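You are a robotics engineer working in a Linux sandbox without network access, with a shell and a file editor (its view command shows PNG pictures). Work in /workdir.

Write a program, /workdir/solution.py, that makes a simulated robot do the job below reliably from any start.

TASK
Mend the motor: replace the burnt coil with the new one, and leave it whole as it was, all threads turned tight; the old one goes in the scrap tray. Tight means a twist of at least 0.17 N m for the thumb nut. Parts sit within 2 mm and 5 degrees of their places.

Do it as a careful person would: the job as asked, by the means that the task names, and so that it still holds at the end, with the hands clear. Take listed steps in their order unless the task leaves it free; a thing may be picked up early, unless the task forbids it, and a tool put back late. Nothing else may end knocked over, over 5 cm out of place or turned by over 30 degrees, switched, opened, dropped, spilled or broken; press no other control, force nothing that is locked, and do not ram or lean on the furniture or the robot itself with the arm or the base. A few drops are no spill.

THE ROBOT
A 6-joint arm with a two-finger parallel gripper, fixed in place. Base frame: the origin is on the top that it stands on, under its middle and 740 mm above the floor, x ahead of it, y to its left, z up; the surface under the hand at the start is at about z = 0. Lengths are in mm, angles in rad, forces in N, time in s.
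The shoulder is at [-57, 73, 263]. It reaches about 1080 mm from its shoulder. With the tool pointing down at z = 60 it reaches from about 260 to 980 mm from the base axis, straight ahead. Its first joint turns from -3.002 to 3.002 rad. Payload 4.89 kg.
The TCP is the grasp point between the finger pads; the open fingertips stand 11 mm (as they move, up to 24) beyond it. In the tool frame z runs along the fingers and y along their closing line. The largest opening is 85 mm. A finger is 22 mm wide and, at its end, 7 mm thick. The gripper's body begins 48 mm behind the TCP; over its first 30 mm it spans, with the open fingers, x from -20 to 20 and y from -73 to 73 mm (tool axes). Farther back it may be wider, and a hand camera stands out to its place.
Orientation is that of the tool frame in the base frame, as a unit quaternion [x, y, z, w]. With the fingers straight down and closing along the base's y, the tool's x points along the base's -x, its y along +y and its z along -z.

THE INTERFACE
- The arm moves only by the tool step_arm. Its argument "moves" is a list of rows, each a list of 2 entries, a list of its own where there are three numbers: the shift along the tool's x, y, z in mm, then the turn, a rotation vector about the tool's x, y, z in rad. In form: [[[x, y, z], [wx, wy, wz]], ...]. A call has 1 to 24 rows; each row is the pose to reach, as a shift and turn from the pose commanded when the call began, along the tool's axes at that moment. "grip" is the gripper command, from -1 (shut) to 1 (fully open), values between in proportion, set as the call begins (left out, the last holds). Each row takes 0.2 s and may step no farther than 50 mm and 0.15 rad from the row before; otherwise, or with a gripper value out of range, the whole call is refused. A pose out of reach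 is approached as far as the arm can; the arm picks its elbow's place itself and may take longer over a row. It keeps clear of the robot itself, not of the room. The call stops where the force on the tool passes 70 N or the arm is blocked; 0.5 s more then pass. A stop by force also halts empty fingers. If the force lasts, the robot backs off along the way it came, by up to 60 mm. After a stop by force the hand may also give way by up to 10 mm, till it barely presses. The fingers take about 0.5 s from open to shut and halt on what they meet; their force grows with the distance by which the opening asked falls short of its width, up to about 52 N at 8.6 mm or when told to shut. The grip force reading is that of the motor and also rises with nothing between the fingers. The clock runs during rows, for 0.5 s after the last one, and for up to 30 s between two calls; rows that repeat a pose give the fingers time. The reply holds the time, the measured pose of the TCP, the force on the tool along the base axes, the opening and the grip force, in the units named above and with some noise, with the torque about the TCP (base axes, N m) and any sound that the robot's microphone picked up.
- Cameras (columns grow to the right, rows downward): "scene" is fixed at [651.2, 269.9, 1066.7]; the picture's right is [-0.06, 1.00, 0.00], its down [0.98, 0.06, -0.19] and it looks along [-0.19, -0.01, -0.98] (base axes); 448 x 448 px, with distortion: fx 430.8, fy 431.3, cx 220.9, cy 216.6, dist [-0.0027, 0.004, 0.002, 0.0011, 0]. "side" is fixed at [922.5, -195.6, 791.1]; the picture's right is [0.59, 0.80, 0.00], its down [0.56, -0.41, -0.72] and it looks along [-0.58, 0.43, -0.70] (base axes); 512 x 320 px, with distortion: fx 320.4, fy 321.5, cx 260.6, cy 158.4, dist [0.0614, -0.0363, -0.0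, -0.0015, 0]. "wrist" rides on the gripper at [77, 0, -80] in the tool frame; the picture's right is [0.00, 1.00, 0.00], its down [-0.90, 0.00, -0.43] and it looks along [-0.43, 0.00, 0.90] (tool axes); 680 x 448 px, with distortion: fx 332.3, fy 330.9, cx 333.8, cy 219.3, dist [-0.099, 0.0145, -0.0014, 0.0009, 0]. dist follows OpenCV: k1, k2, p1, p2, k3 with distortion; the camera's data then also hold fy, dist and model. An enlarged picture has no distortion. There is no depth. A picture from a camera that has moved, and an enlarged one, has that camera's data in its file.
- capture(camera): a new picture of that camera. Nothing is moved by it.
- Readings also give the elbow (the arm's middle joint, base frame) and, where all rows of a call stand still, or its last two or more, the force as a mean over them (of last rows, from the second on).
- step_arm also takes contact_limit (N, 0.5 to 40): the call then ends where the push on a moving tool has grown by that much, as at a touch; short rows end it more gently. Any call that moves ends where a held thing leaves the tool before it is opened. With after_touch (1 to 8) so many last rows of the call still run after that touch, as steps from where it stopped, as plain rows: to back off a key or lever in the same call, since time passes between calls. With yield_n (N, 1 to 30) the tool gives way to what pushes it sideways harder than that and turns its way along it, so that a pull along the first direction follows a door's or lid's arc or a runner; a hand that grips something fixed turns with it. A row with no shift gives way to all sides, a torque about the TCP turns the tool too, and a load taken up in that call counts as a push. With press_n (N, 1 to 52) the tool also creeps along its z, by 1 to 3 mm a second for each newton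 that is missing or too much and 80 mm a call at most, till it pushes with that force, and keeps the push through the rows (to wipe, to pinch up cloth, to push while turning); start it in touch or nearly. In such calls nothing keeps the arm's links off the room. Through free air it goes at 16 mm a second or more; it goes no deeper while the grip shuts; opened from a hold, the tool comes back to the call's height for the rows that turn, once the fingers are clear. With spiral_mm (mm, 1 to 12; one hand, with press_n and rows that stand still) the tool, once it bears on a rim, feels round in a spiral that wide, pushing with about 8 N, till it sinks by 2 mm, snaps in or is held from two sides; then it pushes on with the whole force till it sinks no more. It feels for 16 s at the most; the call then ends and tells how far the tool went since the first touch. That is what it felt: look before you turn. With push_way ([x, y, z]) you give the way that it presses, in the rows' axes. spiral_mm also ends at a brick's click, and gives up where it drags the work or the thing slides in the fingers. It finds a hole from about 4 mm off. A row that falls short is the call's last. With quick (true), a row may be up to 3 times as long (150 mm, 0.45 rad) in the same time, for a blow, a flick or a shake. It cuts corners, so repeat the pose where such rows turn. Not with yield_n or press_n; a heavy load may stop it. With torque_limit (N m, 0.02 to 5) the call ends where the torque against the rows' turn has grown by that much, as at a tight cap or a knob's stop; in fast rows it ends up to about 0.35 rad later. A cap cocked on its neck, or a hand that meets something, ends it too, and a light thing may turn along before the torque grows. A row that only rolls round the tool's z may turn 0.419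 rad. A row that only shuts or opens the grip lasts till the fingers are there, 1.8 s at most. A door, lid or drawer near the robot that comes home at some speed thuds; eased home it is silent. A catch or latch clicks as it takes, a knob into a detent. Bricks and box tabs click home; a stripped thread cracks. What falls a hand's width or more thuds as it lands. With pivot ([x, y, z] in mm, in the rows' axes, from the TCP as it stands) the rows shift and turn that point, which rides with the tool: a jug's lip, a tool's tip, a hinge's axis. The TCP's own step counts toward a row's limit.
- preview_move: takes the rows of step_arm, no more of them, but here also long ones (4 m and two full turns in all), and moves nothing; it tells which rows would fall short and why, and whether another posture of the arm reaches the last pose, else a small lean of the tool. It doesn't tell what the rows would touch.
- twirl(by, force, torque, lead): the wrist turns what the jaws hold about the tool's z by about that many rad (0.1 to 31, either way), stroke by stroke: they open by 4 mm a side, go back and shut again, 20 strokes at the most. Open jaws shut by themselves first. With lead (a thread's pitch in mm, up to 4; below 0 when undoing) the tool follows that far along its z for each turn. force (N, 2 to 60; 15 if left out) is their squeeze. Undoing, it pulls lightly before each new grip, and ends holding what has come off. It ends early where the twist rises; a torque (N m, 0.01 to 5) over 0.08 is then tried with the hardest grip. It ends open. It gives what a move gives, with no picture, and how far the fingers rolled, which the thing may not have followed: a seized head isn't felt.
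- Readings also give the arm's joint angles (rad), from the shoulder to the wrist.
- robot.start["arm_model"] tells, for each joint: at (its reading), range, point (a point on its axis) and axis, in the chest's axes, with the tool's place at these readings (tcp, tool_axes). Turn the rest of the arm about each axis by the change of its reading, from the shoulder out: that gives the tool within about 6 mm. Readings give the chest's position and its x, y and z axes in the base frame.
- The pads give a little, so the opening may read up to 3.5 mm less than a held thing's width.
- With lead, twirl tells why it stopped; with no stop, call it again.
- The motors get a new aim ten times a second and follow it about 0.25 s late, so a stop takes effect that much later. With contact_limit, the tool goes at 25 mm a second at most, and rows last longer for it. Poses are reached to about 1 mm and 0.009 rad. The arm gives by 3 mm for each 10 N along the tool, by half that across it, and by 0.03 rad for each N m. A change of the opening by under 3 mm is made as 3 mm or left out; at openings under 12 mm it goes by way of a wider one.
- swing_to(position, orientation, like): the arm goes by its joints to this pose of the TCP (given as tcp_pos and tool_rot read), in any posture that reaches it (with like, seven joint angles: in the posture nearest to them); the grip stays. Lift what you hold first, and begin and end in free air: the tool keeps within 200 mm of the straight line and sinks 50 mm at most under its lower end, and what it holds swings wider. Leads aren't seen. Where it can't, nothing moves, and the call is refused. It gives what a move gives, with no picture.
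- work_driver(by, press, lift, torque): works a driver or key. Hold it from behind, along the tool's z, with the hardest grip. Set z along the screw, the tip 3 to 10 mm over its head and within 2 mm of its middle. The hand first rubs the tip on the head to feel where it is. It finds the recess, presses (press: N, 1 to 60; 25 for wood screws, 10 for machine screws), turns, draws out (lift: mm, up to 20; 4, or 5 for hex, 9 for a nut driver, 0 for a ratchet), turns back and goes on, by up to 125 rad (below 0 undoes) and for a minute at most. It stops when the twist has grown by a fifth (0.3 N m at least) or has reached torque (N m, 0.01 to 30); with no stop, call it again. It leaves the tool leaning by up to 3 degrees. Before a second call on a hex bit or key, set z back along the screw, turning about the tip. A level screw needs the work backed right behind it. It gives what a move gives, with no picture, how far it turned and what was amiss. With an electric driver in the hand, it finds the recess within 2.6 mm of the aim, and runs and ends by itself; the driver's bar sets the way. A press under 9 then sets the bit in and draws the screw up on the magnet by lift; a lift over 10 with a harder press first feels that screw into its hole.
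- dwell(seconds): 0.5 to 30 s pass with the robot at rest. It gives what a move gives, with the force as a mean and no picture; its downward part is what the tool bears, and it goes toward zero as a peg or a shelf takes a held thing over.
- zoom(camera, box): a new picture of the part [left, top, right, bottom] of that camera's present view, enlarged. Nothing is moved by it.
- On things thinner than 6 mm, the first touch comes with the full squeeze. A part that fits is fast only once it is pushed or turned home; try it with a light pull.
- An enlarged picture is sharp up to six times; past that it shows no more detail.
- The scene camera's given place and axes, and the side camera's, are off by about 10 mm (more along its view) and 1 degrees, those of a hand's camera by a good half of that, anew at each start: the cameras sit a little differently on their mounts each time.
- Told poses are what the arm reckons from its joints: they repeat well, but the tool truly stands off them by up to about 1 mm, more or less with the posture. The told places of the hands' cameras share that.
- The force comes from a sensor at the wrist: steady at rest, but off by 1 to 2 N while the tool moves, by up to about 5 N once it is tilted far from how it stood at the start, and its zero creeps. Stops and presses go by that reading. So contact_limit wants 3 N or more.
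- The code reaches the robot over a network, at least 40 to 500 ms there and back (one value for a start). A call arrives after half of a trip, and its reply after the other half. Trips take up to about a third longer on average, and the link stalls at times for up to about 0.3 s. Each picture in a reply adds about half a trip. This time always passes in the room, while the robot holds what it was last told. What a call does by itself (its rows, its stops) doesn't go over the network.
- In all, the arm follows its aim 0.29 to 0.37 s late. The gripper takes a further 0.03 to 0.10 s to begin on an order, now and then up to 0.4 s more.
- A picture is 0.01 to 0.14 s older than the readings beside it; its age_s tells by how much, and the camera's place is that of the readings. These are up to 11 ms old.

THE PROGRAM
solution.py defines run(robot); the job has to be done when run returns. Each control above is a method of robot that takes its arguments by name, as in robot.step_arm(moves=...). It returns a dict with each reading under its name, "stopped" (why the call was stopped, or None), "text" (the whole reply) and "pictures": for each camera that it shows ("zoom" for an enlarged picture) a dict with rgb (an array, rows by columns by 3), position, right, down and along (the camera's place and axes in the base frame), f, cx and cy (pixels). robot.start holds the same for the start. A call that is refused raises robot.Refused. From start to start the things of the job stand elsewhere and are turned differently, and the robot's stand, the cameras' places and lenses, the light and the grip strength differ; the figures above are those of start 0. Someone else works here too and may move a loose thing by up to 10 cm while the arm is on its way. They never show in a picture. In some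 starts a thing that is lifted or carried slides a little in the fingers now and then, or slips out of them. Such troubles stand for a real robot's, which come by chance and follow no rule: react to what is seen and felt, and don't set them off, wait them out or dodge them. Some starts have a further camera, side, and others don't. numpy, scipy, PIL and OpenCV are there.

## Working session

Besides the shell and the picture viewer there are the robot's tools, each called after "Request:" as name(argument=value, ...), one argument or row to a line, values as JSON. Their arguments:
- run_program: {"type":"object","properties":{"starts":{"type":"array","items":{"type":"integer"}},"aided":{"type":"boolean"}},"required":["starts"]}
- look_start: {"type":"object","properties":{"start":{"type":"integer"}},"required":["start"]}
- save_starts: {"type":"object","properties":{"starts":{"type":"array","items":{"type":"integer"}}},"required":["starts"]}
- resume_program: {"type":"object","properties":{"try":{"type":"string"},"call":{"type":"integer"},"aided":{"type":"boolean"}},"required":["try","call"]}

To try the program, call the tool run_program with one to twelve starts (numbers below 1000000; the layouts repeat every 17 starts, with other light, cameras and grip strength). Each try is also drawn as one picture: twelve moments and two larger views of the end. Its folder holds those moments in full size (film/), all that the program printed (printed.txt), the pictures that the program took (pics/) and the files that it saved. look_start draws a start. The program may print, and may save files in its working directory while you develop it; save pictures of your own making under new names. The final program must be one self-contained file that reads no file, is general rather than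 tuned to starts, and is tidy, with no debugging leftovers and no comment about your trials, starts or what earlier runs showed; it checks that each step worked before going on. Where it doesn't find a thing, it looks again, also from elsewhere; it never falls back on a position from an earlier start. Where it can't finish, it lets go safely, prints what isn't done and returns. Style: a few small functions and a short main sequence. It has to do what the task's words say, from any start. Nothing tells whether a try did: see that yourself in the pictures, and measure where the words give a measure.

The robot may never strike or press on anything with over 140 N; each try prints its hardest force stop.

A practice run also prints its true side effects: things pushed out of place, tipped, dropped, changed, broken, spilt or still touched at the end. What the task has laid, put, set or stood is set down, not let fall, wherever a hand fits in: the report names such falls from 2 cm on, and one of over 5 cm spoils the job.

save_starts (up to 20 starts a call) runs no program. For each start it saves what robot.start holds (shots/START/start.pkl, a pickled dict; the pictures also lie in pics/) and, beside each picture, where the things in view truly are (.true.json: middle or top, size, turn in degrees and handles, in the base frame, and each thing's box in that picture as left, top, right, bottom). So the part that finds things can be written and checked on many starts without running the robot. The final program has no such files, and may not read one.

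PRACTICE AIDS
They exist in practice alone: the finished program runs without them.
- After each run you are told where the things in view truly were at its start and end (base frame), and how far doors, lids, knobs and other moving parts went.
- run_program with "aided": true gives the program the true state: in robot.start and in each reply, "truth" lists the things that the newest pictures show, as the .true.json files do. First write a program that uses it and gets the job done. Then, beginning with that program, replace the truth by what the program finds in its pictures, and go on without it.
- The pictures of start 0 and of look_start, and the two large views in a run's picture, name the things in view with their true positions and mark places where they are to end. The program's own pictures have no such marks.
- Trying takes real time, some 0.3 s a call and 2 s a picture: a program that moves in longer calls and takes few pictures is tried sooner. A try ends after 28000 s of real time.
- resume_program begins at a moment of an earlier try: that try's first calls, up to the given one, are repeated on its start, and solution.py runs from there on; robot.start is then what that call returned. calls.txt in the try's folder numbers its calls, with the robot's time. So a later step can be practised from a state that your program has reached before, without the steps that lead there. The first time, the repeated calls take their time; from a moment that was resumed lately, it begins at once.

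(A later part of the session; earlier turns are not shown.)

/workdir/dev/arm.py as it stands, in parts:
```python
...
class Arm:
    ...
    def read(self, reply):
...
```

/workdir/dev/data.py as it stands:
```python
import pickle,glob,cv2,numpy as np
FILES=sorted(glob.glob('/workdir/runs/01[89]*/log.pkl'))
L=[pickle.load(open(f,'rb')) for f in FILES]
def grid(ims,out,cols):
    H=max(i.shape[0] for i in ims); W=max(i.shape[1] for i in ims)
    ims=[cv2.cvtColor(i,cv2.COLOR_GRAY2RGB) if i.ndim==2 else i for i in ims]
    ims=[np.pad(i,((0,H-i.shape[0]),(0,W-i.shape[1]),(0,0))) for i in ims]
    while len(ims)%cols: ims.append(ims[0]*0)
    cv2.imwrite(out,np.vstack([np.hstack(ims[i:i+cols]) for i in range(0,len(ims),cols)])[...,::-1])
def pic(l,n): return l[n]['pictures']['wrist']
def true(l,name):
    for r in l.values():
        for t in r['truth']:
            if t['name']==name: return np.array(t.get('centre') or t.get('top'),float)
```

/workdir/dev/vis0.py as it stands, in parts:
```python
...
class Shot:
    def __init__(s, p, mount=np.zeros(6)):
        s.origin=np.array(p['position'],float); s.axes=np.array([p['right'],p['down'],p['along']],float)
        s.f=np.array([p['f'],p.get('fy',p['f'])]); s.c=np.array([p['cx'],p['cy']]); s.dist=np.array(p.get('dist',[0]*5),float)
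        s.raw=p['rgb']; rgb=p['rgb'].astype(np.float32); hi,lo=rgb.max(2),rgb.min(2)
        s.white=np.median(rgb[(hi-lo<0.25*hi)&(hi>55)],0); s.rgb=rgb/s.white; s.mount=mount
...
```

View /workdir/v/a.png

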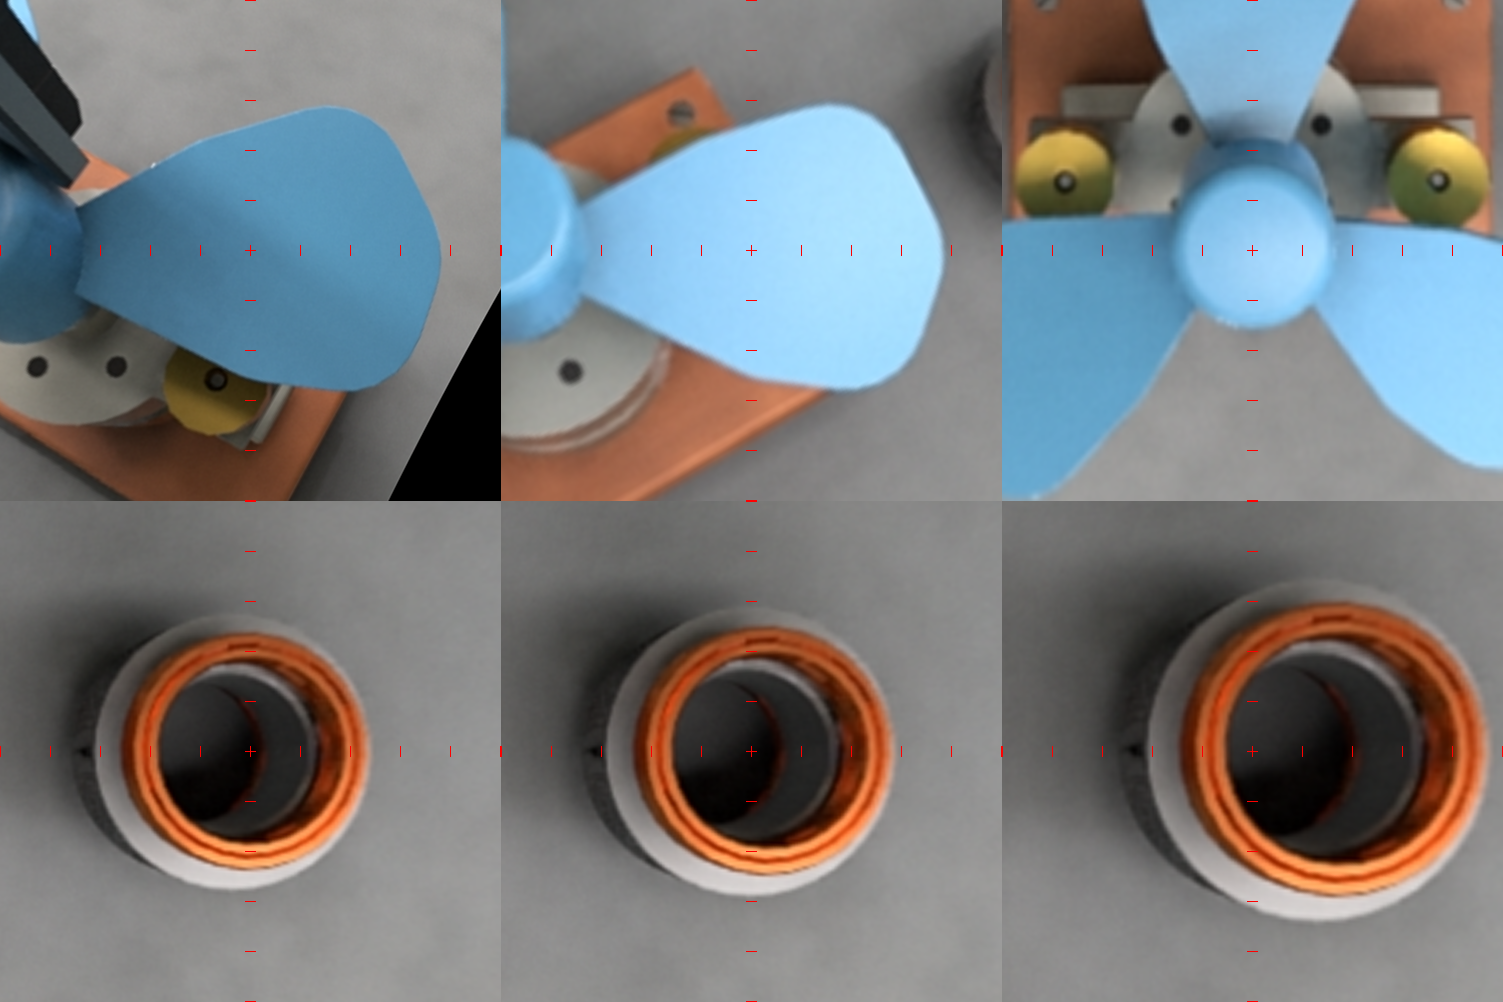

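```bash
cd /workdir; mkdir -p src; cat > src/a_head.py <<'E'
"""Mend the fan motor: swap the burnt coil for the new one and put everything back.

Lengths are in mm, angles in rad, forces in N. A part's own frame has its origin
at the middle of its foot, with z up along its axis.
"""
from dataclasses import dataclass
from typing import NamedTuple

import cv2
import numpy as np
from scipy.ndimage import map_coordinates, maximum_filter
from scipy.signal import fftconvolve
from scipy.spatial import ConvexHull
from scipy.spatial.transform import Rotation

# ---------------------------------------------------------------- geometry

UP = np.array([0.0, 0.0, 1.0])
ZERO = np.zeros(3)


def turn(vector):
    return Rotation.from_rotvec(vector).as_matrix()


def rotvec(matrix):
    return Rotation.from_matrix(matrix).as_rotvec()


def wrap(angle, period=2 * np.pi):
    return (angle + period / 2) % period - period / 2


def heading(angle):
    return np.array([np.cos(angle), np.sin(angle), 0.0])


def bearing(vector):
    return np.arctan2(vector[1], vector[0])


def level(point, height=0.0):
    return np.array([point[0], point[1], height], float)


def apart(one, other):
    """Distance between two points, as seen from above."""
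    return np.hypot(one[0] - other[0], one[1] - other[1])


def tool_axes(yaw, pitch=0.0):
    """The tool pointing down, turned about the vertical, then pitched about its closing line."""
    return turn(yaw * UP) @ np.diag([-1.0, 1.0, -1.0]) @ turn([0, pitch, 0])


class Pose(NamedTuple):
    pos: np.ndarray
    rot: np.ndarray

    def __call__(self, points):
        return self.pos + np.asarray(points, float) @ self.rot.T

    def __matmul__(self, other):
        return Pose(self(other.pos), self.rot @ other.rot)

    def inverse(self):
        return Pose(-self.pos @ self.rot, self.rot.T)

    def nudged(self, change):
        return Pose(self.pos + change[:3], turn(change[3:]) @ self.rot)

    @property
    def axis(self):
        return self.rot[:, 2]

    @property
    def tilt(self):
        return np.arccos(np.clip(self.rot[2, 2], -1, 1))

    @property
    def yaw(self):
        return bearing(self.rot[:, 0])


def upright(pos, yaw=0.0):
    return Pose(np.array(pos, float), turn(yaw * UP))


E
cat > src/b_parts.py <<'E'
# ---------------------------------------------------------------- the parts

# A tint weighs red, green and blue so that it is high on a surface and low around it.
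BLUE, BRASS, COPPER, DARK = (-1, 0, 1), (0, 1, -1), (1, -1, 0), (-0.33, -0.33, -0.33)
NOT_COPPER = (-1, 1, 0)


class Solid:
    """A convex piece of a part. Without a tint, any edge may be its outline."""

    def __init__(self, points, tint=None):
        self.points, self.tint = np.asarray(points, float), tint
        self.planes = np.unique(ConvexHull(self.points).equations.round(3), axis=0)

    def entry(self, eye, points):
        """How far along the way from the eye to each point its ray enters; inf where it misses."""
        rate = (points - eye) @ self.planes[:, :3].T + 1e-9
        reach = -(self.planes[:, :3] @ eye + self.planes[:, 3] + 0.3) / rate
        near = np.where(rate < 0, reach, 0).max(1)
        return np.where(near < np.where(rate > 0, reach, np.inf).min(1), near, np.inf)


def prism(outline, low, high):
    return np.array([(x, y, z) for x, y in outline for z in (low, high)], float)


def cylinder(radius, low, high, middle=ZERO):
    return prism([radius * heading(a)[:2] for a in np.arange(32) * np.pi / 16], low, high) + middle


def box(x, y, z):
    return prism([(a, b) for a in x for b in y], *z)


def propeller_solids():
    outline = [(16, -8.5), (50, -25.5), (70, -28.3), (77, -26.3), (82, -22), (88, -3), (88, 2),
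               (80, 20), (76, 25), (71, 28), (65, 28.8), (41, 22), (16, 8.5)]
    blade = prism(outline, -0.7, 0.7) @ turn([0.28, 0, 0]).T + 11.3 * UP
    hub = np.vstack([cylinder(17, 0, 32), cylinder(14, 0, 36)])
    return [Solid(hub, BLUE)] + [Solid(blade @ turn(k * 2 * np.pi / 3 * UP).T, BLUE) for k in range(3)]


def nut_solids(middle=ZERO):
    return [Solid(cylinder(12.3, 5, 16, middle), BRASS), Solid(cylinder(6.5, 0, 5, middle), BRASS),
            Solid(cylinder(2.7, 16, 16.1, middle), DARK), Solid(cylinder(2.7, -0.1, 0, middle), DARK)]


def vent_solids():
    return [Solid(cylinder(2.6, 22, 22.1, 21 * heading((2 * k + 1) * np.pi / 6)), DARK) for k in range(6)]


def cover_solids():
    return vent_solids() + [Solid(cylinder(33, 0, 22)), Solid(cylinder(11, 22, 35)),
                            Solid(cylinder(4.2, 35, 35.1), DARK),
                            Solid(box((31, 57.5), (-12, 12), (19, 22))), Solid(box((-57.5, -31), (-12, 12), (19, 22)))]


def coil_solids(winding, bore):
    return [Solid(cylinder(29, 8, 32)), Solid(cylinder(23.8, 34, 39), winding), Solid(cylinder(23.8, 1, 6), winding),
            Solid(cylinder(18.3, 39, 39.1), bore), Solid(cylinder(18.3, 0.9, 1), bore)]


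@dataclass(eq=False)
class Part:
    name: str
    solids: list
    tint: tuple             # what it is sought by: this tint
    band: tuple             # between these two radii, at this height,
    lobes: int = 0          # all the way round or in so many lobes
    period: float = 0.0     # the turn after which it looks the same; 0 for a round part
    size: float = 0.0       # its radius, as seen from above
    height: float = 0.0
    width: float = 0.0      # between the fingers
    grip: float = 0.0       # the TCP's height over its foot
    place: np.ndarray = None  # where it was last known to be

    @property
    def corners(self):
        return np.vstack([solid.points for solid in self.solids])


def propeller():
    return Part("propeller", propeller_solids(), BLUE, (45, 80, 11), 3, 2 * np.pi / 3, 89, 36, 33.6, 42.5)


def thumb_nut():
    return Part("thumb nut", nut_solids(), BRASS, (0, 12, 13), 0, 0, 13, 16, 24, 30.3)


def cover():
    return Part("cover", cover_solids(), DARK, (18, 24, 22), 6, np.pi, 59, 35, 22, 48)


def new_coil():
    return Part("new coil", coil_solids(COPPER, NOT_COPPER), COPPER, (18, 24, 39), 0, 0, 29, 40, 48, 54.4)


def burnt_coil():
    return Part("burnt coil", coil_solids(DARK, None), DARK, (0, 24, 36), 0, 0, 29, 40, 48, 54.4)


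def shut_cover():
    """The cover as it looks with both nuts on it."""
    nuts = nut_solids(np.array([STUD, 0, 22.0]))[:1] + nut_solids(np.array([-STUD, 0, 22.0]))[:1]
    return Part("motor", vent_solids() + nuts, DARK, (18, 24, 22), 6, np.pi, 59, 35)


STUD = 46.0  # from the shaft to each stud


E
cat > src/c_vision.py <<'E'
# ---------------------------------------------------------------- pictures


def fingertip(opening):
    """How far the fingertips stand beyond the TCP."""
    return 57.15 * np.sqrt(1 - (0.636 - (85 - opening) / 114.3) ** 2) - 33.1


def finger_solids(opening):
    inner, tip = opening / 2 - 1, fingertip(opening) + 1
    finger = np.vstack([box((-13, 13), (inner, inner + 12), (tip - 1, tip)), box((-22, 22), (inner, 78), (-49, -48))])
    return [Solid(finger), Solid(finger * [1, -1, 1])]


class Shot:
    """A wrist picture, scaled so that the grey table is white, with its camera and the fingers in it."""

    def __init__(self, picture, tool, opening, mount):
        self.camera = Pose(np.array(picture["position"], float),
                           np.array([picture["right"], picture["down"], picture["along"]], float).T)
        self.focal = np.array([picture["f"], picture.get("fy", picture["f"])])
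        self.middle = np.array([picture["cx"], picture["cy"]])
        self.dist = picture.get("dist", [0] * 5)
        self.tool, self.fingers, self.mount = tool, finger_solids(opening), mount
        rgb = picture["rgb"].astype(np.float32)
        high, low = rgb.max(2), rgb.min(2)
        grey = (high - low < 0.25 * high) & (high > 55)
        self.rgb = rgb / (np.median(rgb[grey], 0) if grey.any() else np.float32(128))

    def lens(self, change=0.0):
        """The camera's true pose: the told one, corrected by the error of its mount."""
        mount = self.mount + change
        return self.camera @ Pose(mount[:3], turn(mount[3:]))

    def project(self, points, change=0.0):
        seen = self.lens(change).inverse()(points)
        x, y = (np.clip(seen[..., k] / np.maximum(seen[..., 2], 1), -1.6, 1.6) for k in (0, 1))
        k1, k2, p1, p2, k3 = self.dist
        r2 = x * x + y * y
        scale = 1 + r2 * (k1 + r2 * (k2 + r2 * k3)) + 2 * p1 * y + 2 * p2 * x
        return np.stack([x * scale + p2 * r2, y * scale + p1 * r2], -1) * self.focal + self.middle

    def shows(self, points):
        """Which points are inside the picture and not behind a finger."""
        pixels, to_tool = self.project(points), self.tool.inverse()
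        shown = ((pixels > 3) & (pixels < np.array(self.rgb.shape[1::-1]) - 4)).all(1)
        for finger in self.fingers:
            shown &= finger.entry(to_tool(self.lens().pos), to_tool(points)) > 1
        return shown

    def colours(self, pixels):
        at = [pixels[..., 1], pixels[..., 0]]
        return np.stack([map_coordinates(self.rgb[..., k], at, order=1, mode="nearest") for k in range(3)], -1)

    def top_view(self, middle, half, step):
        """The level plane through middle: its points, their colours, and which of them are shown."""
        x, y = np.mgrid[-half:half + step / 2:step, -half:half + step / 2:step]
        points = middle + np.stack([x, y, 0 * x], -1)
        return points, self.colours(self.project(points)), self.shows(points.reshape(-1, 3)).reshape(x.shape)


def outline(solid, part, pose, shot):
    """The visible points of a solid's outline in the part's frame, and their outward normals in the picture."""
    pixels = shot.project(pose(solid.points)).astype(np.float32)
    loop = cv2.convexHull(pixels, clockwise=False, returnPoints=False)[:, 0]
    loop = np.r_[loop, loop[0]]
    sides = np.diff(pixels[loop], axis=0)
    lengths = np.linalg.norm(sides, axis=1) + 1e-6
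    ends = np.r_[0, np.cumsum(lengths)]
    at = np.linspace(0, ends[-1], int(np.clip(ends[-1] / 4, 14, 60)), endpoint=False)
    points = np.stack([np.interp(at, ends, solid.points[loop, k]) for k in range(3)], 1)
    normals = (sides / lengths[:, None])[np.searchsorted(ends, at, "right") - 1] @ [[0, -1], [1, 0]]
    eye, keep = pose.inverse()(shot.lens().pos), shot.shows(pose(points))
    for other in part.solids:
        if other is not solid:
            entry = other.entry(eye, points)
            keep &= np.isinf(entry) if solid.tint and other.tint == solid.tint else entry > 1
    return points[keep], normals[keep]


def find_edges(shot, pixels, normals, tint, reach):
    """How far out along each normal the nearest strong edge lies, and how strong it is."""
    along = np.arange(-reach - 1.5, reach + 1.6, 0.5)
    profile = shot.colours(pixels[:, None] + along[:, None] * normals[:, None])
    fall = profile[:, :-4] - profile[:, 4:]
    strength = fall @ np.array(tint, float) if tint else np.linalg.norm(fall, axis=2) / 1.7
    along = along[2:-2]
    best = 1 + (strength * np.exp(-0.5 * (along / (reach + 1)) ** 2))[:, 1:-1].argmax(1)
    before, peak, after = (strength[np.arange(len(best)), best + k] for k in (-1, 0, 1))
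    shift = np.clip((after - before) / np.maximum(4 * peak - 2 * before - 2 * after, 1e-6), -1, 1)
    return along[best] + 0.5 * shift, peak


def edge_terms(part, pose, shot, reach):
    """For each outline point: its miss in px, its weight, whether it has an edge,
    and how it moves with the part's pose and with the camera's mount."""
    found = []
    for solid in part.solids:
        points, normals = outline(solid, part, pose, shot)
        miss, strength = find_edges(shot, shot.project(pose(points)), normals, solid.tint, reach)
        found.append((points, normals, miss, np.full(len(miss), 1.0 if solid.tint else 0.25), strength > 0.08))
    points, normals, miss, weight, has_edge = map(np.concatenate, zip(*found))
    pixels, steps = shot.project(pose(points)), np.eye(6) * 1e-4
    moved = [shot.project(pose.nudged(s)(points)) for s in steps] + [shot.project(pose(points), s) for s in steps]
    return miss, weight, has_edge, ((np.array(moved) - pixels) * normals).sum(2).T / 1e-4


# How far a pose may be expected to change in a fit: x, y, z and the turns about them.
FLAT = np.array([30, 30, 1e-3, 1e-5, 1e-5, 0.5])
FREE = np.array([30, 30, 15, 0.3, 0.3, 0.5])
MOUNT = np.array([5, 5, 10, 0.01, 0.01, 0.01])


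def fit(part, pose, shots, freedom, reaches=(9, 6, 4, 3, 2, 2), calibrate=False):
    """Moves the part's outline onto the edges in the pictures; with calibrate, the camera's mount as well.
    Returns the pose and the share of the outline that lies on edges."""
    spread = np.r_[freedom, MOUNT if calibrate else MOUNT * 1e-5]
    total, score = np.r_[np.zeros(6), shots[0].mount * calibrate], 0.0
    for reach in reaches:
        miss, weight, has_edge, slopes = map(np.concatenate, zip(*[edge_terms(part, pose, s, reach) for s in shots]))
        if len(miss) < 12:
            return pose, 0.0
        score = np.average(has_edge & (abs(miss) < 1.3), weights=weight)
        change = np.zeros(12)
        for _ in range(4):
            trust = weight * has_edge / (1 + (4 * (miss - slopes @ change) / reach) ** 2)
            change = np.linalg.solve(slopes.T * trust @ slopes + np.diag(spread ** -2.0),
                                     slopes.T * trust @ miss - total / spread ** 2)
        total += change
        pose = pose.nudged(change[:6])
        shots[0].mount += change[6:] * calibrate
    return pose, score


def likely_places(part, shot, near, half):
    """Places around near where the picture has the part's pattern, best first, each with the pattern's turn."""
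    inner, outer, height = part.band
    step = max(1.0, outer / 20, half / 200)
    points, colours, shown = shot.top_view(near + height * UP, half + outer, step)
    x, y = np.mgrid[-int(1.4 * outer / step):int(1.4 * outer / step) + 1,
                    -int(1.4 * outer / step):int(1.4 * outer / step) + 1] * step
    radius = np.hypot(x, y)
    band, around = (inner <= radius) & (radius <= outer), radius <= 1.4 * outer
    if part.lobes:
        kernel = band * np.exp(1j * part.lobes * np.arctan2(-y, -x))
    else:
        kernel = band / band.sum() - around / around.sum()
    tinted = colours @ np.array(part.tint, float)
    answer = fftconvolve((tinted - np.median(tinted)) * shown, kernel, "same")
    strength = (abs(answer) if part.lobes else answer) * shown
    peaks = np.argwhere((strength == maximum_filter(strength, int(outer / step))) & (strength > 0.2 * strength.max()))
    peaks = sorted(map(tuple, peaks), key=lambda at: -strength[at])[:6]
    return [(points[at] - height * UP, np.angle(answer[at]) / max(part.lobes, 1)) for at in peaks]


E
cat > dev/t1.py <<'E'
import sys,time; sys.path.insert(0,'/workdir/dev')
from data import *
exec(''.join(open('/workdir/src/'+f).read() for f in ('a_head.py','b_parts.py','c_vision.py')))
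def shot(l,n,mount):
    p,R,w=l[n]['tcp']; return Shot(pic(l,n),Pose(p,R),w,mount)
def draw(sh,part,pose,img=None,sc=2):
    img=cv2.resize(np.clip(sh.rgb*128,0,255).astype(np.uint8),None,fx=sc,fy=sc,interpolation=cv2.INTER_CUBIC) if img is None else img
    for s in part.solids:
        P,N=outline(s,part,pose,sh)
        for u in sh.project(pose(P)): cv2.circle(img,tuple(((u+0.5)*sc-0.5).round().astype(int).tolist()),1,(255,0,255) if s.tint else (0,255,0),-1)
    return img
def show(pose): return '%s tilt %.1f yaw %.1f'%(pose.pos.round(2),np.degrees(pose.tilt),np.degrees(pose.yaw))
def guesses(part,place,yaw):
    if part.lobes==6: return [upright(place,yaw+np.pi/6+k*np.pi/3) for k in range(3)]
    return [upright(place,yaw)]
def search(part,sh,near,half,verbose=False):
    out=[]
    for place,yaw in likely_places(part,sh,near,half):
        out.append(max((fit(part,g,[sh],FLAT*[1,1,3000,1,1,1]) for g in guesses(part,place,yaw)),key=lambda r:r[1]))
    if verbose: print('    ',[(o[0].pos[:2].round().tolist(),round(float(o[1]),2)) for o in out])
    return max(out,key=lambda r:r[1])
if __name__=='__main__':
  np.set_printoptions(suppress=True)
  ims=[]
  for l in L:
    t0=time.time()
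    M=true(l,'motor cover')*[1,1,0]; mount=np.zeros(6); P=propeller()
    S=[shot(l,n,mount) for n in ('prop+','prop-')]
    pose,sc=search(P,S[0],M+[0,0,116],150); print('prop1',show(pose.nudged(np.r_[-M,ZERO])),round(sc,2))
    pose=upright(level(pose.pos,116),pose.yaw)
    pose,sc=fit(P,pose,S,FLAT,(30,24,18,12,9,6,4,3,2,2),True); print('  prop2',show(pose.nudged(np.r_[-M,ZERO])),round(sc,2),mount[:3].round(1),np.degrees(mount[3:]).round(2))
    S=[shot(l,'cal%d'%k,mount) for k in range(4)]; K=shut_cover()
    p2,sc=search(K,S[3],level(pose.pos,63),10); p2=upright(level(p2.pos,63),p2.yaw)
    p2,sc=fit(K,p2,S,FLAT,(6,5,4,3,2,2),True); print('  cover',show(p2.nudged(np.r_[-M,ZERO])),round(sc,2),mount[:3].round(1),np.degrees(mount[3:]).round(2))
    Cc=true(l,'new coil')*[1,1,0]; K=new_coil()
    for n,h in (('lookout',400),('park0',400),('coil',60)):
        p3,sc=search(K,shot(l,n,mount),M if h>100 else Cc,h,h>100); print('  coil',n,show(p3.nudged(np.r_[-Cc,ZERO])),round(sc,2))
    for fr in (FLAT,FREE):
        p4,sc=fit(K,upright(Cc),[shot(l,'coil',mount)],fr); print('  coil',show(p4.nudged(np.r_[-Cc,ZERO])),round(sc,2))
    for n in ('prop_grip','prop_held','prop_low'):
        sh=shot(l,n,mount); g=upright(sh.tool.pos-42.5*UP,np.pi/2)
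        p5,sc=fit(P,g,[sh],FREE); print('  ',n,show(p5.nudged(np.r_[-g.pos,ZERO])),round(sc,2))
    if len(ims)<4: ims+=[draw(sh,P,p5)[:,200:1100],draw(shot(l,'coil',mount),K,p4,sc=4)[400:1296,900:1800]]
    print(time.time()-t0)
  grid(ims[:2],'/workdir/v/a.png',2)
E
python3 dev/t1.py 2>&1 | cut -c1-200 | head -80
```

```text
prop1 [  0.58   2.07 115.86] tilt 0.0 yaw -29.2 0.99
  prop2 [  0.37   0.61 116.  ] tilt 0.0 yaw -29.2 0.99 [-0.6 -2.4 -1.2] [-0.25  0.16  0.09]
  cover [ 0.16  0.46 63.  ] tilt 0.0 yaw -0.0 0.87 [-0.5 -1.9 -2.2] [-0.22 -0.02  0.84]
     [([461.0, 219.0], 0.8), ([164.0, -118.0], 0.42), ([673.0, 237.0], 0.24), ([725.0, 143.0], 0.05), ([361.0, 219.0], 0.35), ([640.0, 188.0], 0.13)]
  coil lookout [ 0.15  0.95 -0.28] tilt 0.0 yaw -2.3 0.8
     [([461.0, 219.0], 0.72), ([346.0, 263.0], 0.14), ([705.0, 124.0], 0.27), ([705.0, 213.0], 0.11), ([556.0, -208.0], 0.1), ([382.0, 370.0], 0.23)]
  coil park0 [ 0.31  0.56 -0.64] tilt 0.0 yaw 0.2 0.72
  coil coil [-0.01  0.33 -0.1 ] tilt 0.0 yaw 6.7 0.79
  coil [-0.07  0.33 -0.  ] tilt 0.0 yaw 4.0 0.77
  coil [ 0.78 -0.11 -0.48] tilt 1.3 yaw 3.7 0.79
   prop_grip [-0.59  0.34  0.71] tilt 0.9 yaw 90.1 0.89
   prop_held [-0.17  0.27  0.56] tilt 0.8 yaw 90.1 0.87
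   prop_low [-0.65  0.65  0.29] tilt 0.7 yaw 90.1 0.87
2.376667022705078
prop1 [ -7.8   -4.2  114.54] tilt 0.0 yaw -30.1 0.99
  prop2 [  0.39  -0.31 116.  ] tilt 0.0 yaw -30.1 0.99 [-5.8  2.9  0.2] [-0.26 -0.5  -0.13]
  cover [ 0.47 -0.23 63.  ] tilt 0.0 yaw -0.1 0.87 [-6.4  3.8 -1.1] [-0.17 -0.41 -0.11]
     [([513.0, 58.0], 0.79), ([214.0, -70.0], 0.36), ([560.0, 208.0], 0.27), ([564.0, 135.0], 0.21), ([665.0, 139.0], 0.3), ([662.0, 213.0], 0.26)]
  coil lookout [ 0.62 -0.05 -0.98] tilt 0.0 yaw 39.3 0.79
     [([513.0, 57.0], 0.8), ([399.0, 312.0], 0.12), ([480.0, 561.0], 0.2), ([443.0, 485.0], 0.19), ([653.0, 220.0], 0.2), ([563.0, 215.0], 0.14)]
  coil park0 [ 1.   -0.72 -1.58] tilt 0.0 yaw -0.9 0.8
  coil coil [-0.32 -0.59  0.5 ] tilt 0.0 yaw 0.4 0.88
  coil [-0.09 -0.58  0.  ] tilt 0.0 yaw -0.5 0.87
  coil [ 0.29 -0.71  0.34] tilt 0.9 yaw 3.2 0.91
   prop_grip [-0.29 -0.02  0.52] tilt 0.4 yaw 90.0 0.89
   prop_held [-0.14 -0.03  0.04] tilt 0.4 yaw 90.5 0.92
   prop_low [-0.03 -0.18  0.5 ] tilt 0.4 yaw 90.5 0.89
2.2820425033569336
prop1 [  0.85  -2.08 116.53] tilt 0.0 yaw -29.9 0.98
  prop2 [  0.37  -0.72 116.  ] tilt 0.0 yaw -30.0 0.99 [-0.6  0.7  1. ] [-0.06  0.22  0.11]
  cover [ 0.16 -0.65 63.  ] tilt 0.0 yaw -180.0 0.86 [-1.8  2.2 -0.4] [0.21 0.46 0.16]
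     [([642.0, 223.0], 0.72), ([359.0, -120.0], 0.3), ([454.0, 199.0], 0.22), ([678.0, 289.0], 0.21), ([550.0, 172.0], 0.18), ([536.0, 304.0], 0.12)]
  coil lookout [ 0.38 -1.62 -0.58] tilt 0.0 yaw 5.3 0.72
     [([642.0, 224.0], 0.77), ([542.0, 262.0], 0.14), ([637.0, 467.0], 0.2), ([598.0, 397.0], 0.21), ([753.0, -208.0], 0.11), ([677.0, 298.0], 0.26)]
  coil park0 [-0.33 -0.63 -0.64] tilt 0.0 yaw -4.1 0.77
  coil coil [ 0.16 -0.63 -0.06] tilt 0.0 yaw -0.1 0.8
  coil [ 0.12 -0.63 -0.  ] tilt 0.0 yaw -0.2 0.8
  coil [ 0.66 -1.11 -0.37] tilt 1.0 yaw -1.8 0.8
   prop_grip [-0.96 -0.31  0.05] tilt 0.8 yaw 90.1 0.89
   prop_held [-0.07 -0.08  0.28] tilt 0.7 yaw 90.1 0.89
   prop_low [-0.3  -0.45  0.12] tilt 1.0 yaw 90.1 0.92
2.2044713497161865
prop1 [ -2.04   0.47 120.87] tilt 0.0 yaw -30.3 0.99
  prop2 [  0.71  -0.23 116.  ] tilt 0.0 yaw -30.3 0.98 [-1.4 -3.6  4. ] [-0.19 -0.28 -0.11]
  cover [ 0.7  -0.12 63.  ] tilt 0.0 yaw -0.2 0.87 [-1.4 -3.3  2.8] [-0.2  -0.23 -0.24]
     [([560.0, 230.0], 0.76), ([263.0, -118.0], 0.35), ([647.0, 96.0], 0.18), ([748.0, 115.0], 0.3), ([634.0, 168.0], 0.19), ([733.0, 187.0], 0.23)]
  coil lookout [ 1.61  0.59 -0.13] tilt 0.0 yaw 5.2 0.76
     [([560.0, 229.0], 0.74), ([447.0, 262.0], 0.14), ([729.0, 192.0], 0.24), ([642.0, 175.0], 0.14), ([540.0, 509.0], 0.19), ([503.0, 432.0], 0.16)]
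  coil park0 [ 1.58  0.13 -0.45] tilt 0.0 yaw -4.7 0.74
  coil coil [0.88 0.45 0.01] tilt 0.0 yaw 1.5 0.82
  coil [0.88 0.45 0.  ] tilt 0.0 yaw 1.4 0.81
  coil [ 1.53 -0.   -0.45] tilt 1.1 yaw 1.9 0.82
   prop_grip [0.28 0.36 0.41] tilt 0.9 yaw 89.9 0.87
   prop_held [0.47 0.2  0.06] tilt 0.8 yaw 89.9 0.89
   prop_low [0.42 0.43 0.13] tilt 0.7 yaw 89.9 0.85
2.245903491973877
prop1 [ -1.99  -6.16 119.62] tilt 0.0 yaw -30.1 0.95
  prop2 [ -0.02   0.28 116.  ] tilt 0.0 yaw -30.0 0.99 [-1.3  1.9  5.9] [-0.49 -0.14 -0.04]
  cover [-0.26  0.12 63.  ] tilt 0.0 yaw 0.1 0.87 [-1.3  2.2  4.9] [-0.49 -0.16 -0.15]
     [([616.0, 135.0], 0.75), ([501.0, 117.0], 0.2), ([400.0, 139.0], 0.27), ([831.0, 215.0], 0.41), ([490.0, 323.0], 0.25), ([403.0, 112.0], 0.23)]
  coil lookout [-0.07  0.69 -0.79] tilt 0.0 yaw -0.3 0.75
     [([615.0, 134.0], 0.77), ([493.0, 213.0], 0.12), ([703.0, -256.0], 0.17), ([426.0, 112.0], 0.17), ([791.0, 186.0], 0.14), ([629.0, 248.0], 0.25)]
  coil park0 [-0.59  0.32 -0.84] tilt 0.0 yaw -7.0 0.77
  coil coil [-0.04  0.02  0.24] tilt 0.0 yaw -3.5 0.79
  coil [0.07 0.01 0.  ] tilt 0.0 yaw -3.1 0.78
  coil [ 0.6  -0.25 -0.11] tilt 0.9 yaw -1.0 0.81
   prop_grip [-0.31  0.49  0.28] tilt 0.2 yaw 90.1 0.9
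   prop_held [-0.25  0.77  0.46] tilt 0.1 yaw 90.1 0.85
   prop_low [-0.07  0.46  0.51] tilt 0.3 yaw 90.1 0.89
2.159700870513916
prop1 [  3.32   0.8  118.67] tilt 0.0 yaw -30.1 0.98
  prop2 [  0.42   0.16 116.  ] tilt 0.0 yaw -30.1 0.98 [ 2.4 -0.9  1.9] [0.17 0.11 0.  ]
  cover [ 0.31  0.23 63.  ] tilt 0.0 yaw 179.9 0.86 [1.4 0.9 0.9] [0.5  0.3  0.12]
     [([617.0, 170.0], 0.74), ([263.0, -70.0], 0.35), ([821.0, -160.0], 0.12), ([725.0, 308.0], 0.3), ([691.0, 240.0], 0.07), ([687.0, 268.0], 0.11)]
  coil lookout [ 0.55  0.29 -0.54] tilt 0.0 yaw 23.5 0.74
     [([617.0, 170.0], 0.78), ([446.0, 313.0], 0.14), ([821.0, 296.0], 0.12), ([739.0, 276.0], 0.13), ([551.0, 534.0], 0.2), ([366.0, 314.0], 0.17)]
  coil park0 [ 1.16  0.1  -1.11] tilt 0.0 yaw 6.0 0.78
  coil coil [ 0.26 -0.38 -0.02] tilt 0.0 yaw 7.8 0.77
  coil [ 0.26 -0.38  0.  ] tilt 0.0 yaw 7.8 0.77
  coil [ 0.84 -0.32 -0.18] tilt 0.8 yaw -0.2 0.76
```

```bash
cd /workdir; python3 - <<'E'
s=open('src/b_parts.py').read()
s=s[:s.index('@dataclass')]
s=s.replace('''NOT_COPPER = (-1, 1, 0)
''','''NOT_COPPER, RED = (-1, 1, 0), (1, -2, 1)

# The motor: where its parts' feet sit and where they first meet it on their way down.
BASE_TOP, COIL_SEAT, COVER_SEAT, NUT_SEAT, PROPELLER_SEAT = 25.0, 38.0, 63.0, 85.0, 116.0
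THREAD_TOP, STUD_TOP, SHAFT_TOP = 90.0, 99.0, 135.0
STUD, PITCH, TRAY_FLOOR = 46.0, 0.8, 4.0
''')
s+='''@dataclass(eq=False)
class Part:
    name: str
    solids: list
    tint: tuple               # it is sought by this tint,
    band: tuple               # between these two radii at this height,
    lobes: int = 0            # all the way round or in so many lobes
    period: float = 0.0       # the turn after which it looks the same; 0 for a round part
    width: float = 0.0        # its diameter where the fingers take it
    waist: float = 0.0        # the height of that place over its foot
    grip: float = 0.0         # the TCP's height over its foot when it is held upright
    home: Pose = None         # its pose in the motor
    pose: Pose = None         # where it was last known to be
    mounted: bool = False

    def __post_init__(self):
        self.corners = np.vstack([solid.points for solid in self.solids])
        self.size = np.linalg.norm(self.corners[:, :2], axis=1).max()
        self.height = self.corners[:, 2].max()

    def resting(self, rot, place):
        """Its pose with this attitude, its middle over place and its lowest point at place's height."""
        turned = self.corners @ rot.T
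        return Pose(place - level(rot[:, 2] * self.height / 2, turned[:, 2].min()), rot)


def propeller():
    return Part("propeller", propeller_solids(), BLUE, (45, 80, 11), 3, 2 * np.pi / 3, 34, 27, 42.5)


def thumb_nut():
    return Part("thumb nut", nut_solids(), BRASS, (0, 12, 13), 0, 0, 24, 10.5, 30.3)


def cover():
    return Part("cover", cover_solids(), DARK, (18, 24, 22), 6, np.pi, 22, 28.5, 48)


def new_coil():
    return Part("new coil", coil_solids(COPPER, NOT_COPPER), COPPER, (18, 24, 39), 0, 0, 48, 36, 54.4)


def burnt_coil():
    return Part("burnt coil", coil_solids(DARK, None), DARK, (0, 24, 36), 0, 0, 48, 36, 54.4)


def scrap_tray():
    corners = [cylinder(12, 0, 25, np.array([x, y, 0])) for x in (-63, 63) for y in (-48, 48)]
    return Part("scrap tray", [Solid(np.vstack(corners), RED)], RED, (0, 62, 12), 0, np.pi)


def shut_cover():
    """The cover as it looks with both nuts on it."""
    nuts = [nut_solids(np.array([x, 0, NUT_SEAT - COVER_SEAT]))[0] for x in (-STUD, STUD)]
    return Part("motor", vent_solids() + nuts, DARK, (18, 24, 22), 6, np.pi)


def motor_solids():
    """What stays of the motor when it is taken apart: base, housing, studs and shaft."""
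    return [Solid(box((-75, 75), (-50, 50), (0, BASE_TOP))), Solid(cylinder(33, BASE_TOP, 72)),
            Solid(box((-58, 58), (-12, 12), (BASE_TOP, 52))), Solid(cylinder(4, 72, SHAFT_TOP)),
            *(Solid(cylinder(3, 52, STUD_TOP, np.array([x, 0, 0]))) for x in (-STUD, STUD))]


'''
s=s.replace('''        return np.where(near < np.where(rate > 0, reach, np.inf).min(1), near, np.inf)
''','''        return np.where(near < np.where(rate > 0, reach, np.inf).min(1), near, np.inf)

    def gap(self, points):
        """About how far the nearest of the points is from it; below 0 inside."""
        return (points @ self.planes[:, :3].T + self.planes[:, 3]).max(1).min()
''')
open('src/b_parts.py','w').write(s)

s=open('src/c_vision.py').read()
s=s.replace('''with its camera and the fingers in it."""

    def __init__(self, picture, tool, opening, mount):''','''with its camera and the hand in it."""

    def __init__(self, picture, tool, hand, mount):''')
s=s.replace("self.tool, self.fingers, self.mount = tool, finger_solids(opening), mount","self.tool, self.hand, self.mount = tool, hand, mount")
s=s.replace("and not behind a finger","and not behind the hand").replace("""        for finger in self.fingers:
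            shown &= finger.entry(""","""        for solid in self.hand:
            shown &= solid.entry(""")
s+='''def guesses(part, place, yaw, tipped):
    """The ways in which a part whose pattern was seen at place may be resting there."""
    if part.lobes:
        yaws = yaw + np.pi / 6 + np.arange(3) * np.pi / 3 if part.lobes == 6 else [yaw]
    else:
        yaws = np.arange(6) * np.pi / 6 if part.period else [0.0]
    attitudes = [turn(a * UP) for a in yaws]
    if tipped:
        attitudes += [rot @ turn([np.pi, 0, 0]) for rot in attitudes]
        if not part.period:
            attitudes += [turn(tilt * heading(a)) for tilt in (0.7, np.pi / 2) for a in np.arange(6) * np.pi / 3]
    return [part.resting(rot, place) for rot in attitudes]


def sightings(part, shots, near, half, tipped=False, count=6):
    """The poses around near at which the pictures may show the part, with their scores, best first."""
    freedom = FREE if tipped else FLAT + 3 * np.eye(6)[2]
    found = [max((fit(part, guess, shots, freedom) for guess in guesses(part, place, yaw, tipped)), key=lambda f: f[1])
             for place, yaw in likely_places(part, shots[-1], near, half)[:count]]
    return sorted(found, key=lambda f: -f[1])


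def bare_table(shot, middle, half, step):
    """Points of the table around middle, and how far each is from anything that isn't bare table."""
    points, colours, shown = shot.top_view(level(middle), half, step)
    colours = cv2.blur(colours, (3, 3))
    light = colours.mean(2)
    bare = shown & (np.ptp(colours, axis=2) < 0.16 * light) & (light > 0.5) & (light < 1.55)
    room = cv2.distanceTransform(np.pad(bare, 1).astype(np.uint8), cv2.DIST_L2, 5)[1:-1, 1:-1] * step
    return points.reshape(-1, 3), room.ravel()


'''
open('src/c_vision.py','w').write(s)
E
cat > src/d_arm.py <<'E'
# ---------------------------------------------------------------- the arm

STILL = (ZERO, ZERO)
WRIST_END = 2.8   # how far the last joint is turned either way
CLEAR = 185.0     # at this height the empty hand passes over the whole motor


class Mishap(Exception):
    """Something went wrong that another attempt may put right."""


class Arm:
    def __init__(self, robot):
        self.robot = robot
        self.mount = np.zeros(6)   # the error of the wrist camera's told pose
        self.load = None           # the part in the fingers,
        self.hold = None           # its pose in the tool's frame
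        self.hold_seen = None      # and the same as the camera saw it when it was taken
        self.read(robot.start)
        self.aim = self.pose

    def read(self, reply):
        self.reply = reply
        self.pose = Pose(np.array(reply["tcp_pos"], float), Rotation.from_quat(reply["tool_rot"]).as_matrix())
        self.width, self.wrist = reply["width"], reply["joint angles"][-1]
        rough = reply["joint angles"][0] - self.wrist
        self.yaw = rough + wrap(bearing(self.pose.rot[:, 1]) - np.pi / 2 - rough)
        self.pitch = np.arctan2(self.pose.rot[2, 0], -self.pose.rot[2, 2])

    def step(self, rows, opening=None, **options):
        """One call. Keeps track of the commanded pose and of the load; tells whether it ended early."""
        if opening is not None:
            options["grip"] = float(np.clip(opening / 42.5 - 1, -1, 1))
        self.read(self.robot.step_arm(moves=np.array(rows, float).tolist(), **options))
        aim = self.aim @ Pose(rows[-1][0], turn(rows[-1][1]))
        error = np.r_[self.pose.pos - aim.pos, rotvec(self.pose.rot @ aim.rot.T)]
        stopped = bool(self.reply["stopped"]) or np.linalg.norm(error[:3]) > 8
        self.aim = self.pose if stopped or "press_n" in options else aim.nudged(0.15 * error)
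        if self.load and (self.width < self.load.width - 6 or "left the tool" in str(self.reply["stopped"])):
            part, self.load = self.load, None
            part.pose = upright(level(self.pose.pos))
            raise Mishap(f"the {part.name} slipped out of the fingers")
        return stopped

    def row_to(self, pos, yaw, pitch):
        row = self.aim.inverse() @ Pose(pos, tool_axes(yaw, pitch))
        return row.pos, rotvec(row.rot)

    def move(self, pos, yaw=None, pitch=0.0, stride=40.0, **options):
        """A straight move. With a contact_limit it tells whether it touched; without, it has to arrive."""
        here, goal = np.r_[self.aim.pos, self.yaw, self.pitch], np.r_[pos, self.yaw if yaw is None else yaw, pitch]
        count = int(max(np.linalg.norm((goal - here)[:3]) / stride, np.linalg.norm((goal - here)[3:]) / 0.13)) + 1
        way = [*np.linspace(here, goal, count + 1)[1:], goal]
        for stretch in np.array_split(way, len(way) // 23 + 1):
            if self.step([self.row_to(p[:3], *p[3:]) for p in stretch], **options):
                if "contact_limit" not in options:
                    raise Mishap("the arm was stopped on its way")
                return True
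        return False

    def rise(self, height, **options):
        """Straight up to this height, if the tool is below it."""
        if self.aim.pos[2] < height - 1:
            return self.move(level(self.aim.pos, height), self.yaw, self.pitch, **options)

    def travel(self, pos, yaw, pitch=0.0, over=CLEAR, **options):
        """Up to the height over, across, and down to pos."""
        if apart(pos, self.aim.pos) > 10 or abs(yaw - self.yaw) + abs(pitch - self.pitch) > 0.1:
            self.rise(over)
            self.move(level(pos, max(over, pos[2])), yaw, pitch, **options)
        if np.linalg.norm(pos - self.aim.pos) > 0.5:
            self.move(pos, yaw, pitch, **options)

    def roll(self, angle, screw=False, stride=0.4, **options):
        """Turns about the tool's axis, clockwise as seen from above; with screw it follows the thread."""
        sink = PITCH / (2 * np.pi) * screw
        turns = np.linspace(0, angle, int(abs(angle) / stride) + 2)[1:]
        return any(self.step([(a * sink * UP, a * UP) for a in stretch - (stretch[0] - turns[0])], **options)
                   for stretch in np.array_split(turns, len(turns) // 25 + 1))

    def jaws(self, opening):
        self.step([STILL], opening=opening)

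    def let_go(self, opening):
        if self.load:
            self.load.pose, self.load = self.pose @ self.hold, None
        self.jaws(opening)

    def reaches(self, pos, yaw, pitch):
        moves = np.array([self.row_to(pos, yaw, pitch)]).tolist()
        return "fall short" not in self.robot.preview_move(moves=moves)["text"]

    def look(self, past_load=False):
        hand = finger_solids(self.width)
        if past_load and self.load:
            hand += [Solid(self.hold(solid.points)) for solid in self.load.solids]
        return Shot(self.robot.capture(camera="wrist")["pictures"]["wrist"], self.pose, hand, self.mount)

    def look_from(self, place, height, yaw=0.0):
        """A picture from over place, but no nearer to the base than leaves the elbow room."""
        pos = level(place) * max(1.0, (320 + height / 5) / apart(place, ZERO)) + height * UP
        self.travel(pos, yaw, over=max(CLEAR, min(height, self.aim.pos[2])), opening=85)
        return self.look()


E
cat > src/e_hands.py <<'E'
# ---------------------------------------------------------------- finding, taking and setting down

# Places from which the wrist camera sees the table: x, y, height, yaw.
LOOKOUTS = [(500, 120, 400, np.pi / 2), (500, -100, 400, np.pi / 2), (700, 150, 340, 0.0),
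            (460, 100, 380, 0.0), (500, 0, 400, -np.pi / 2), (450, 300, 400, np.pi / 2)]
PITCH_RANGE = (-0.55, 1.0)   # the camera limits it one way, the gripper's body the other
SURE = 0.6                   # the score from which a fit is trusted


def hand_points(opening):
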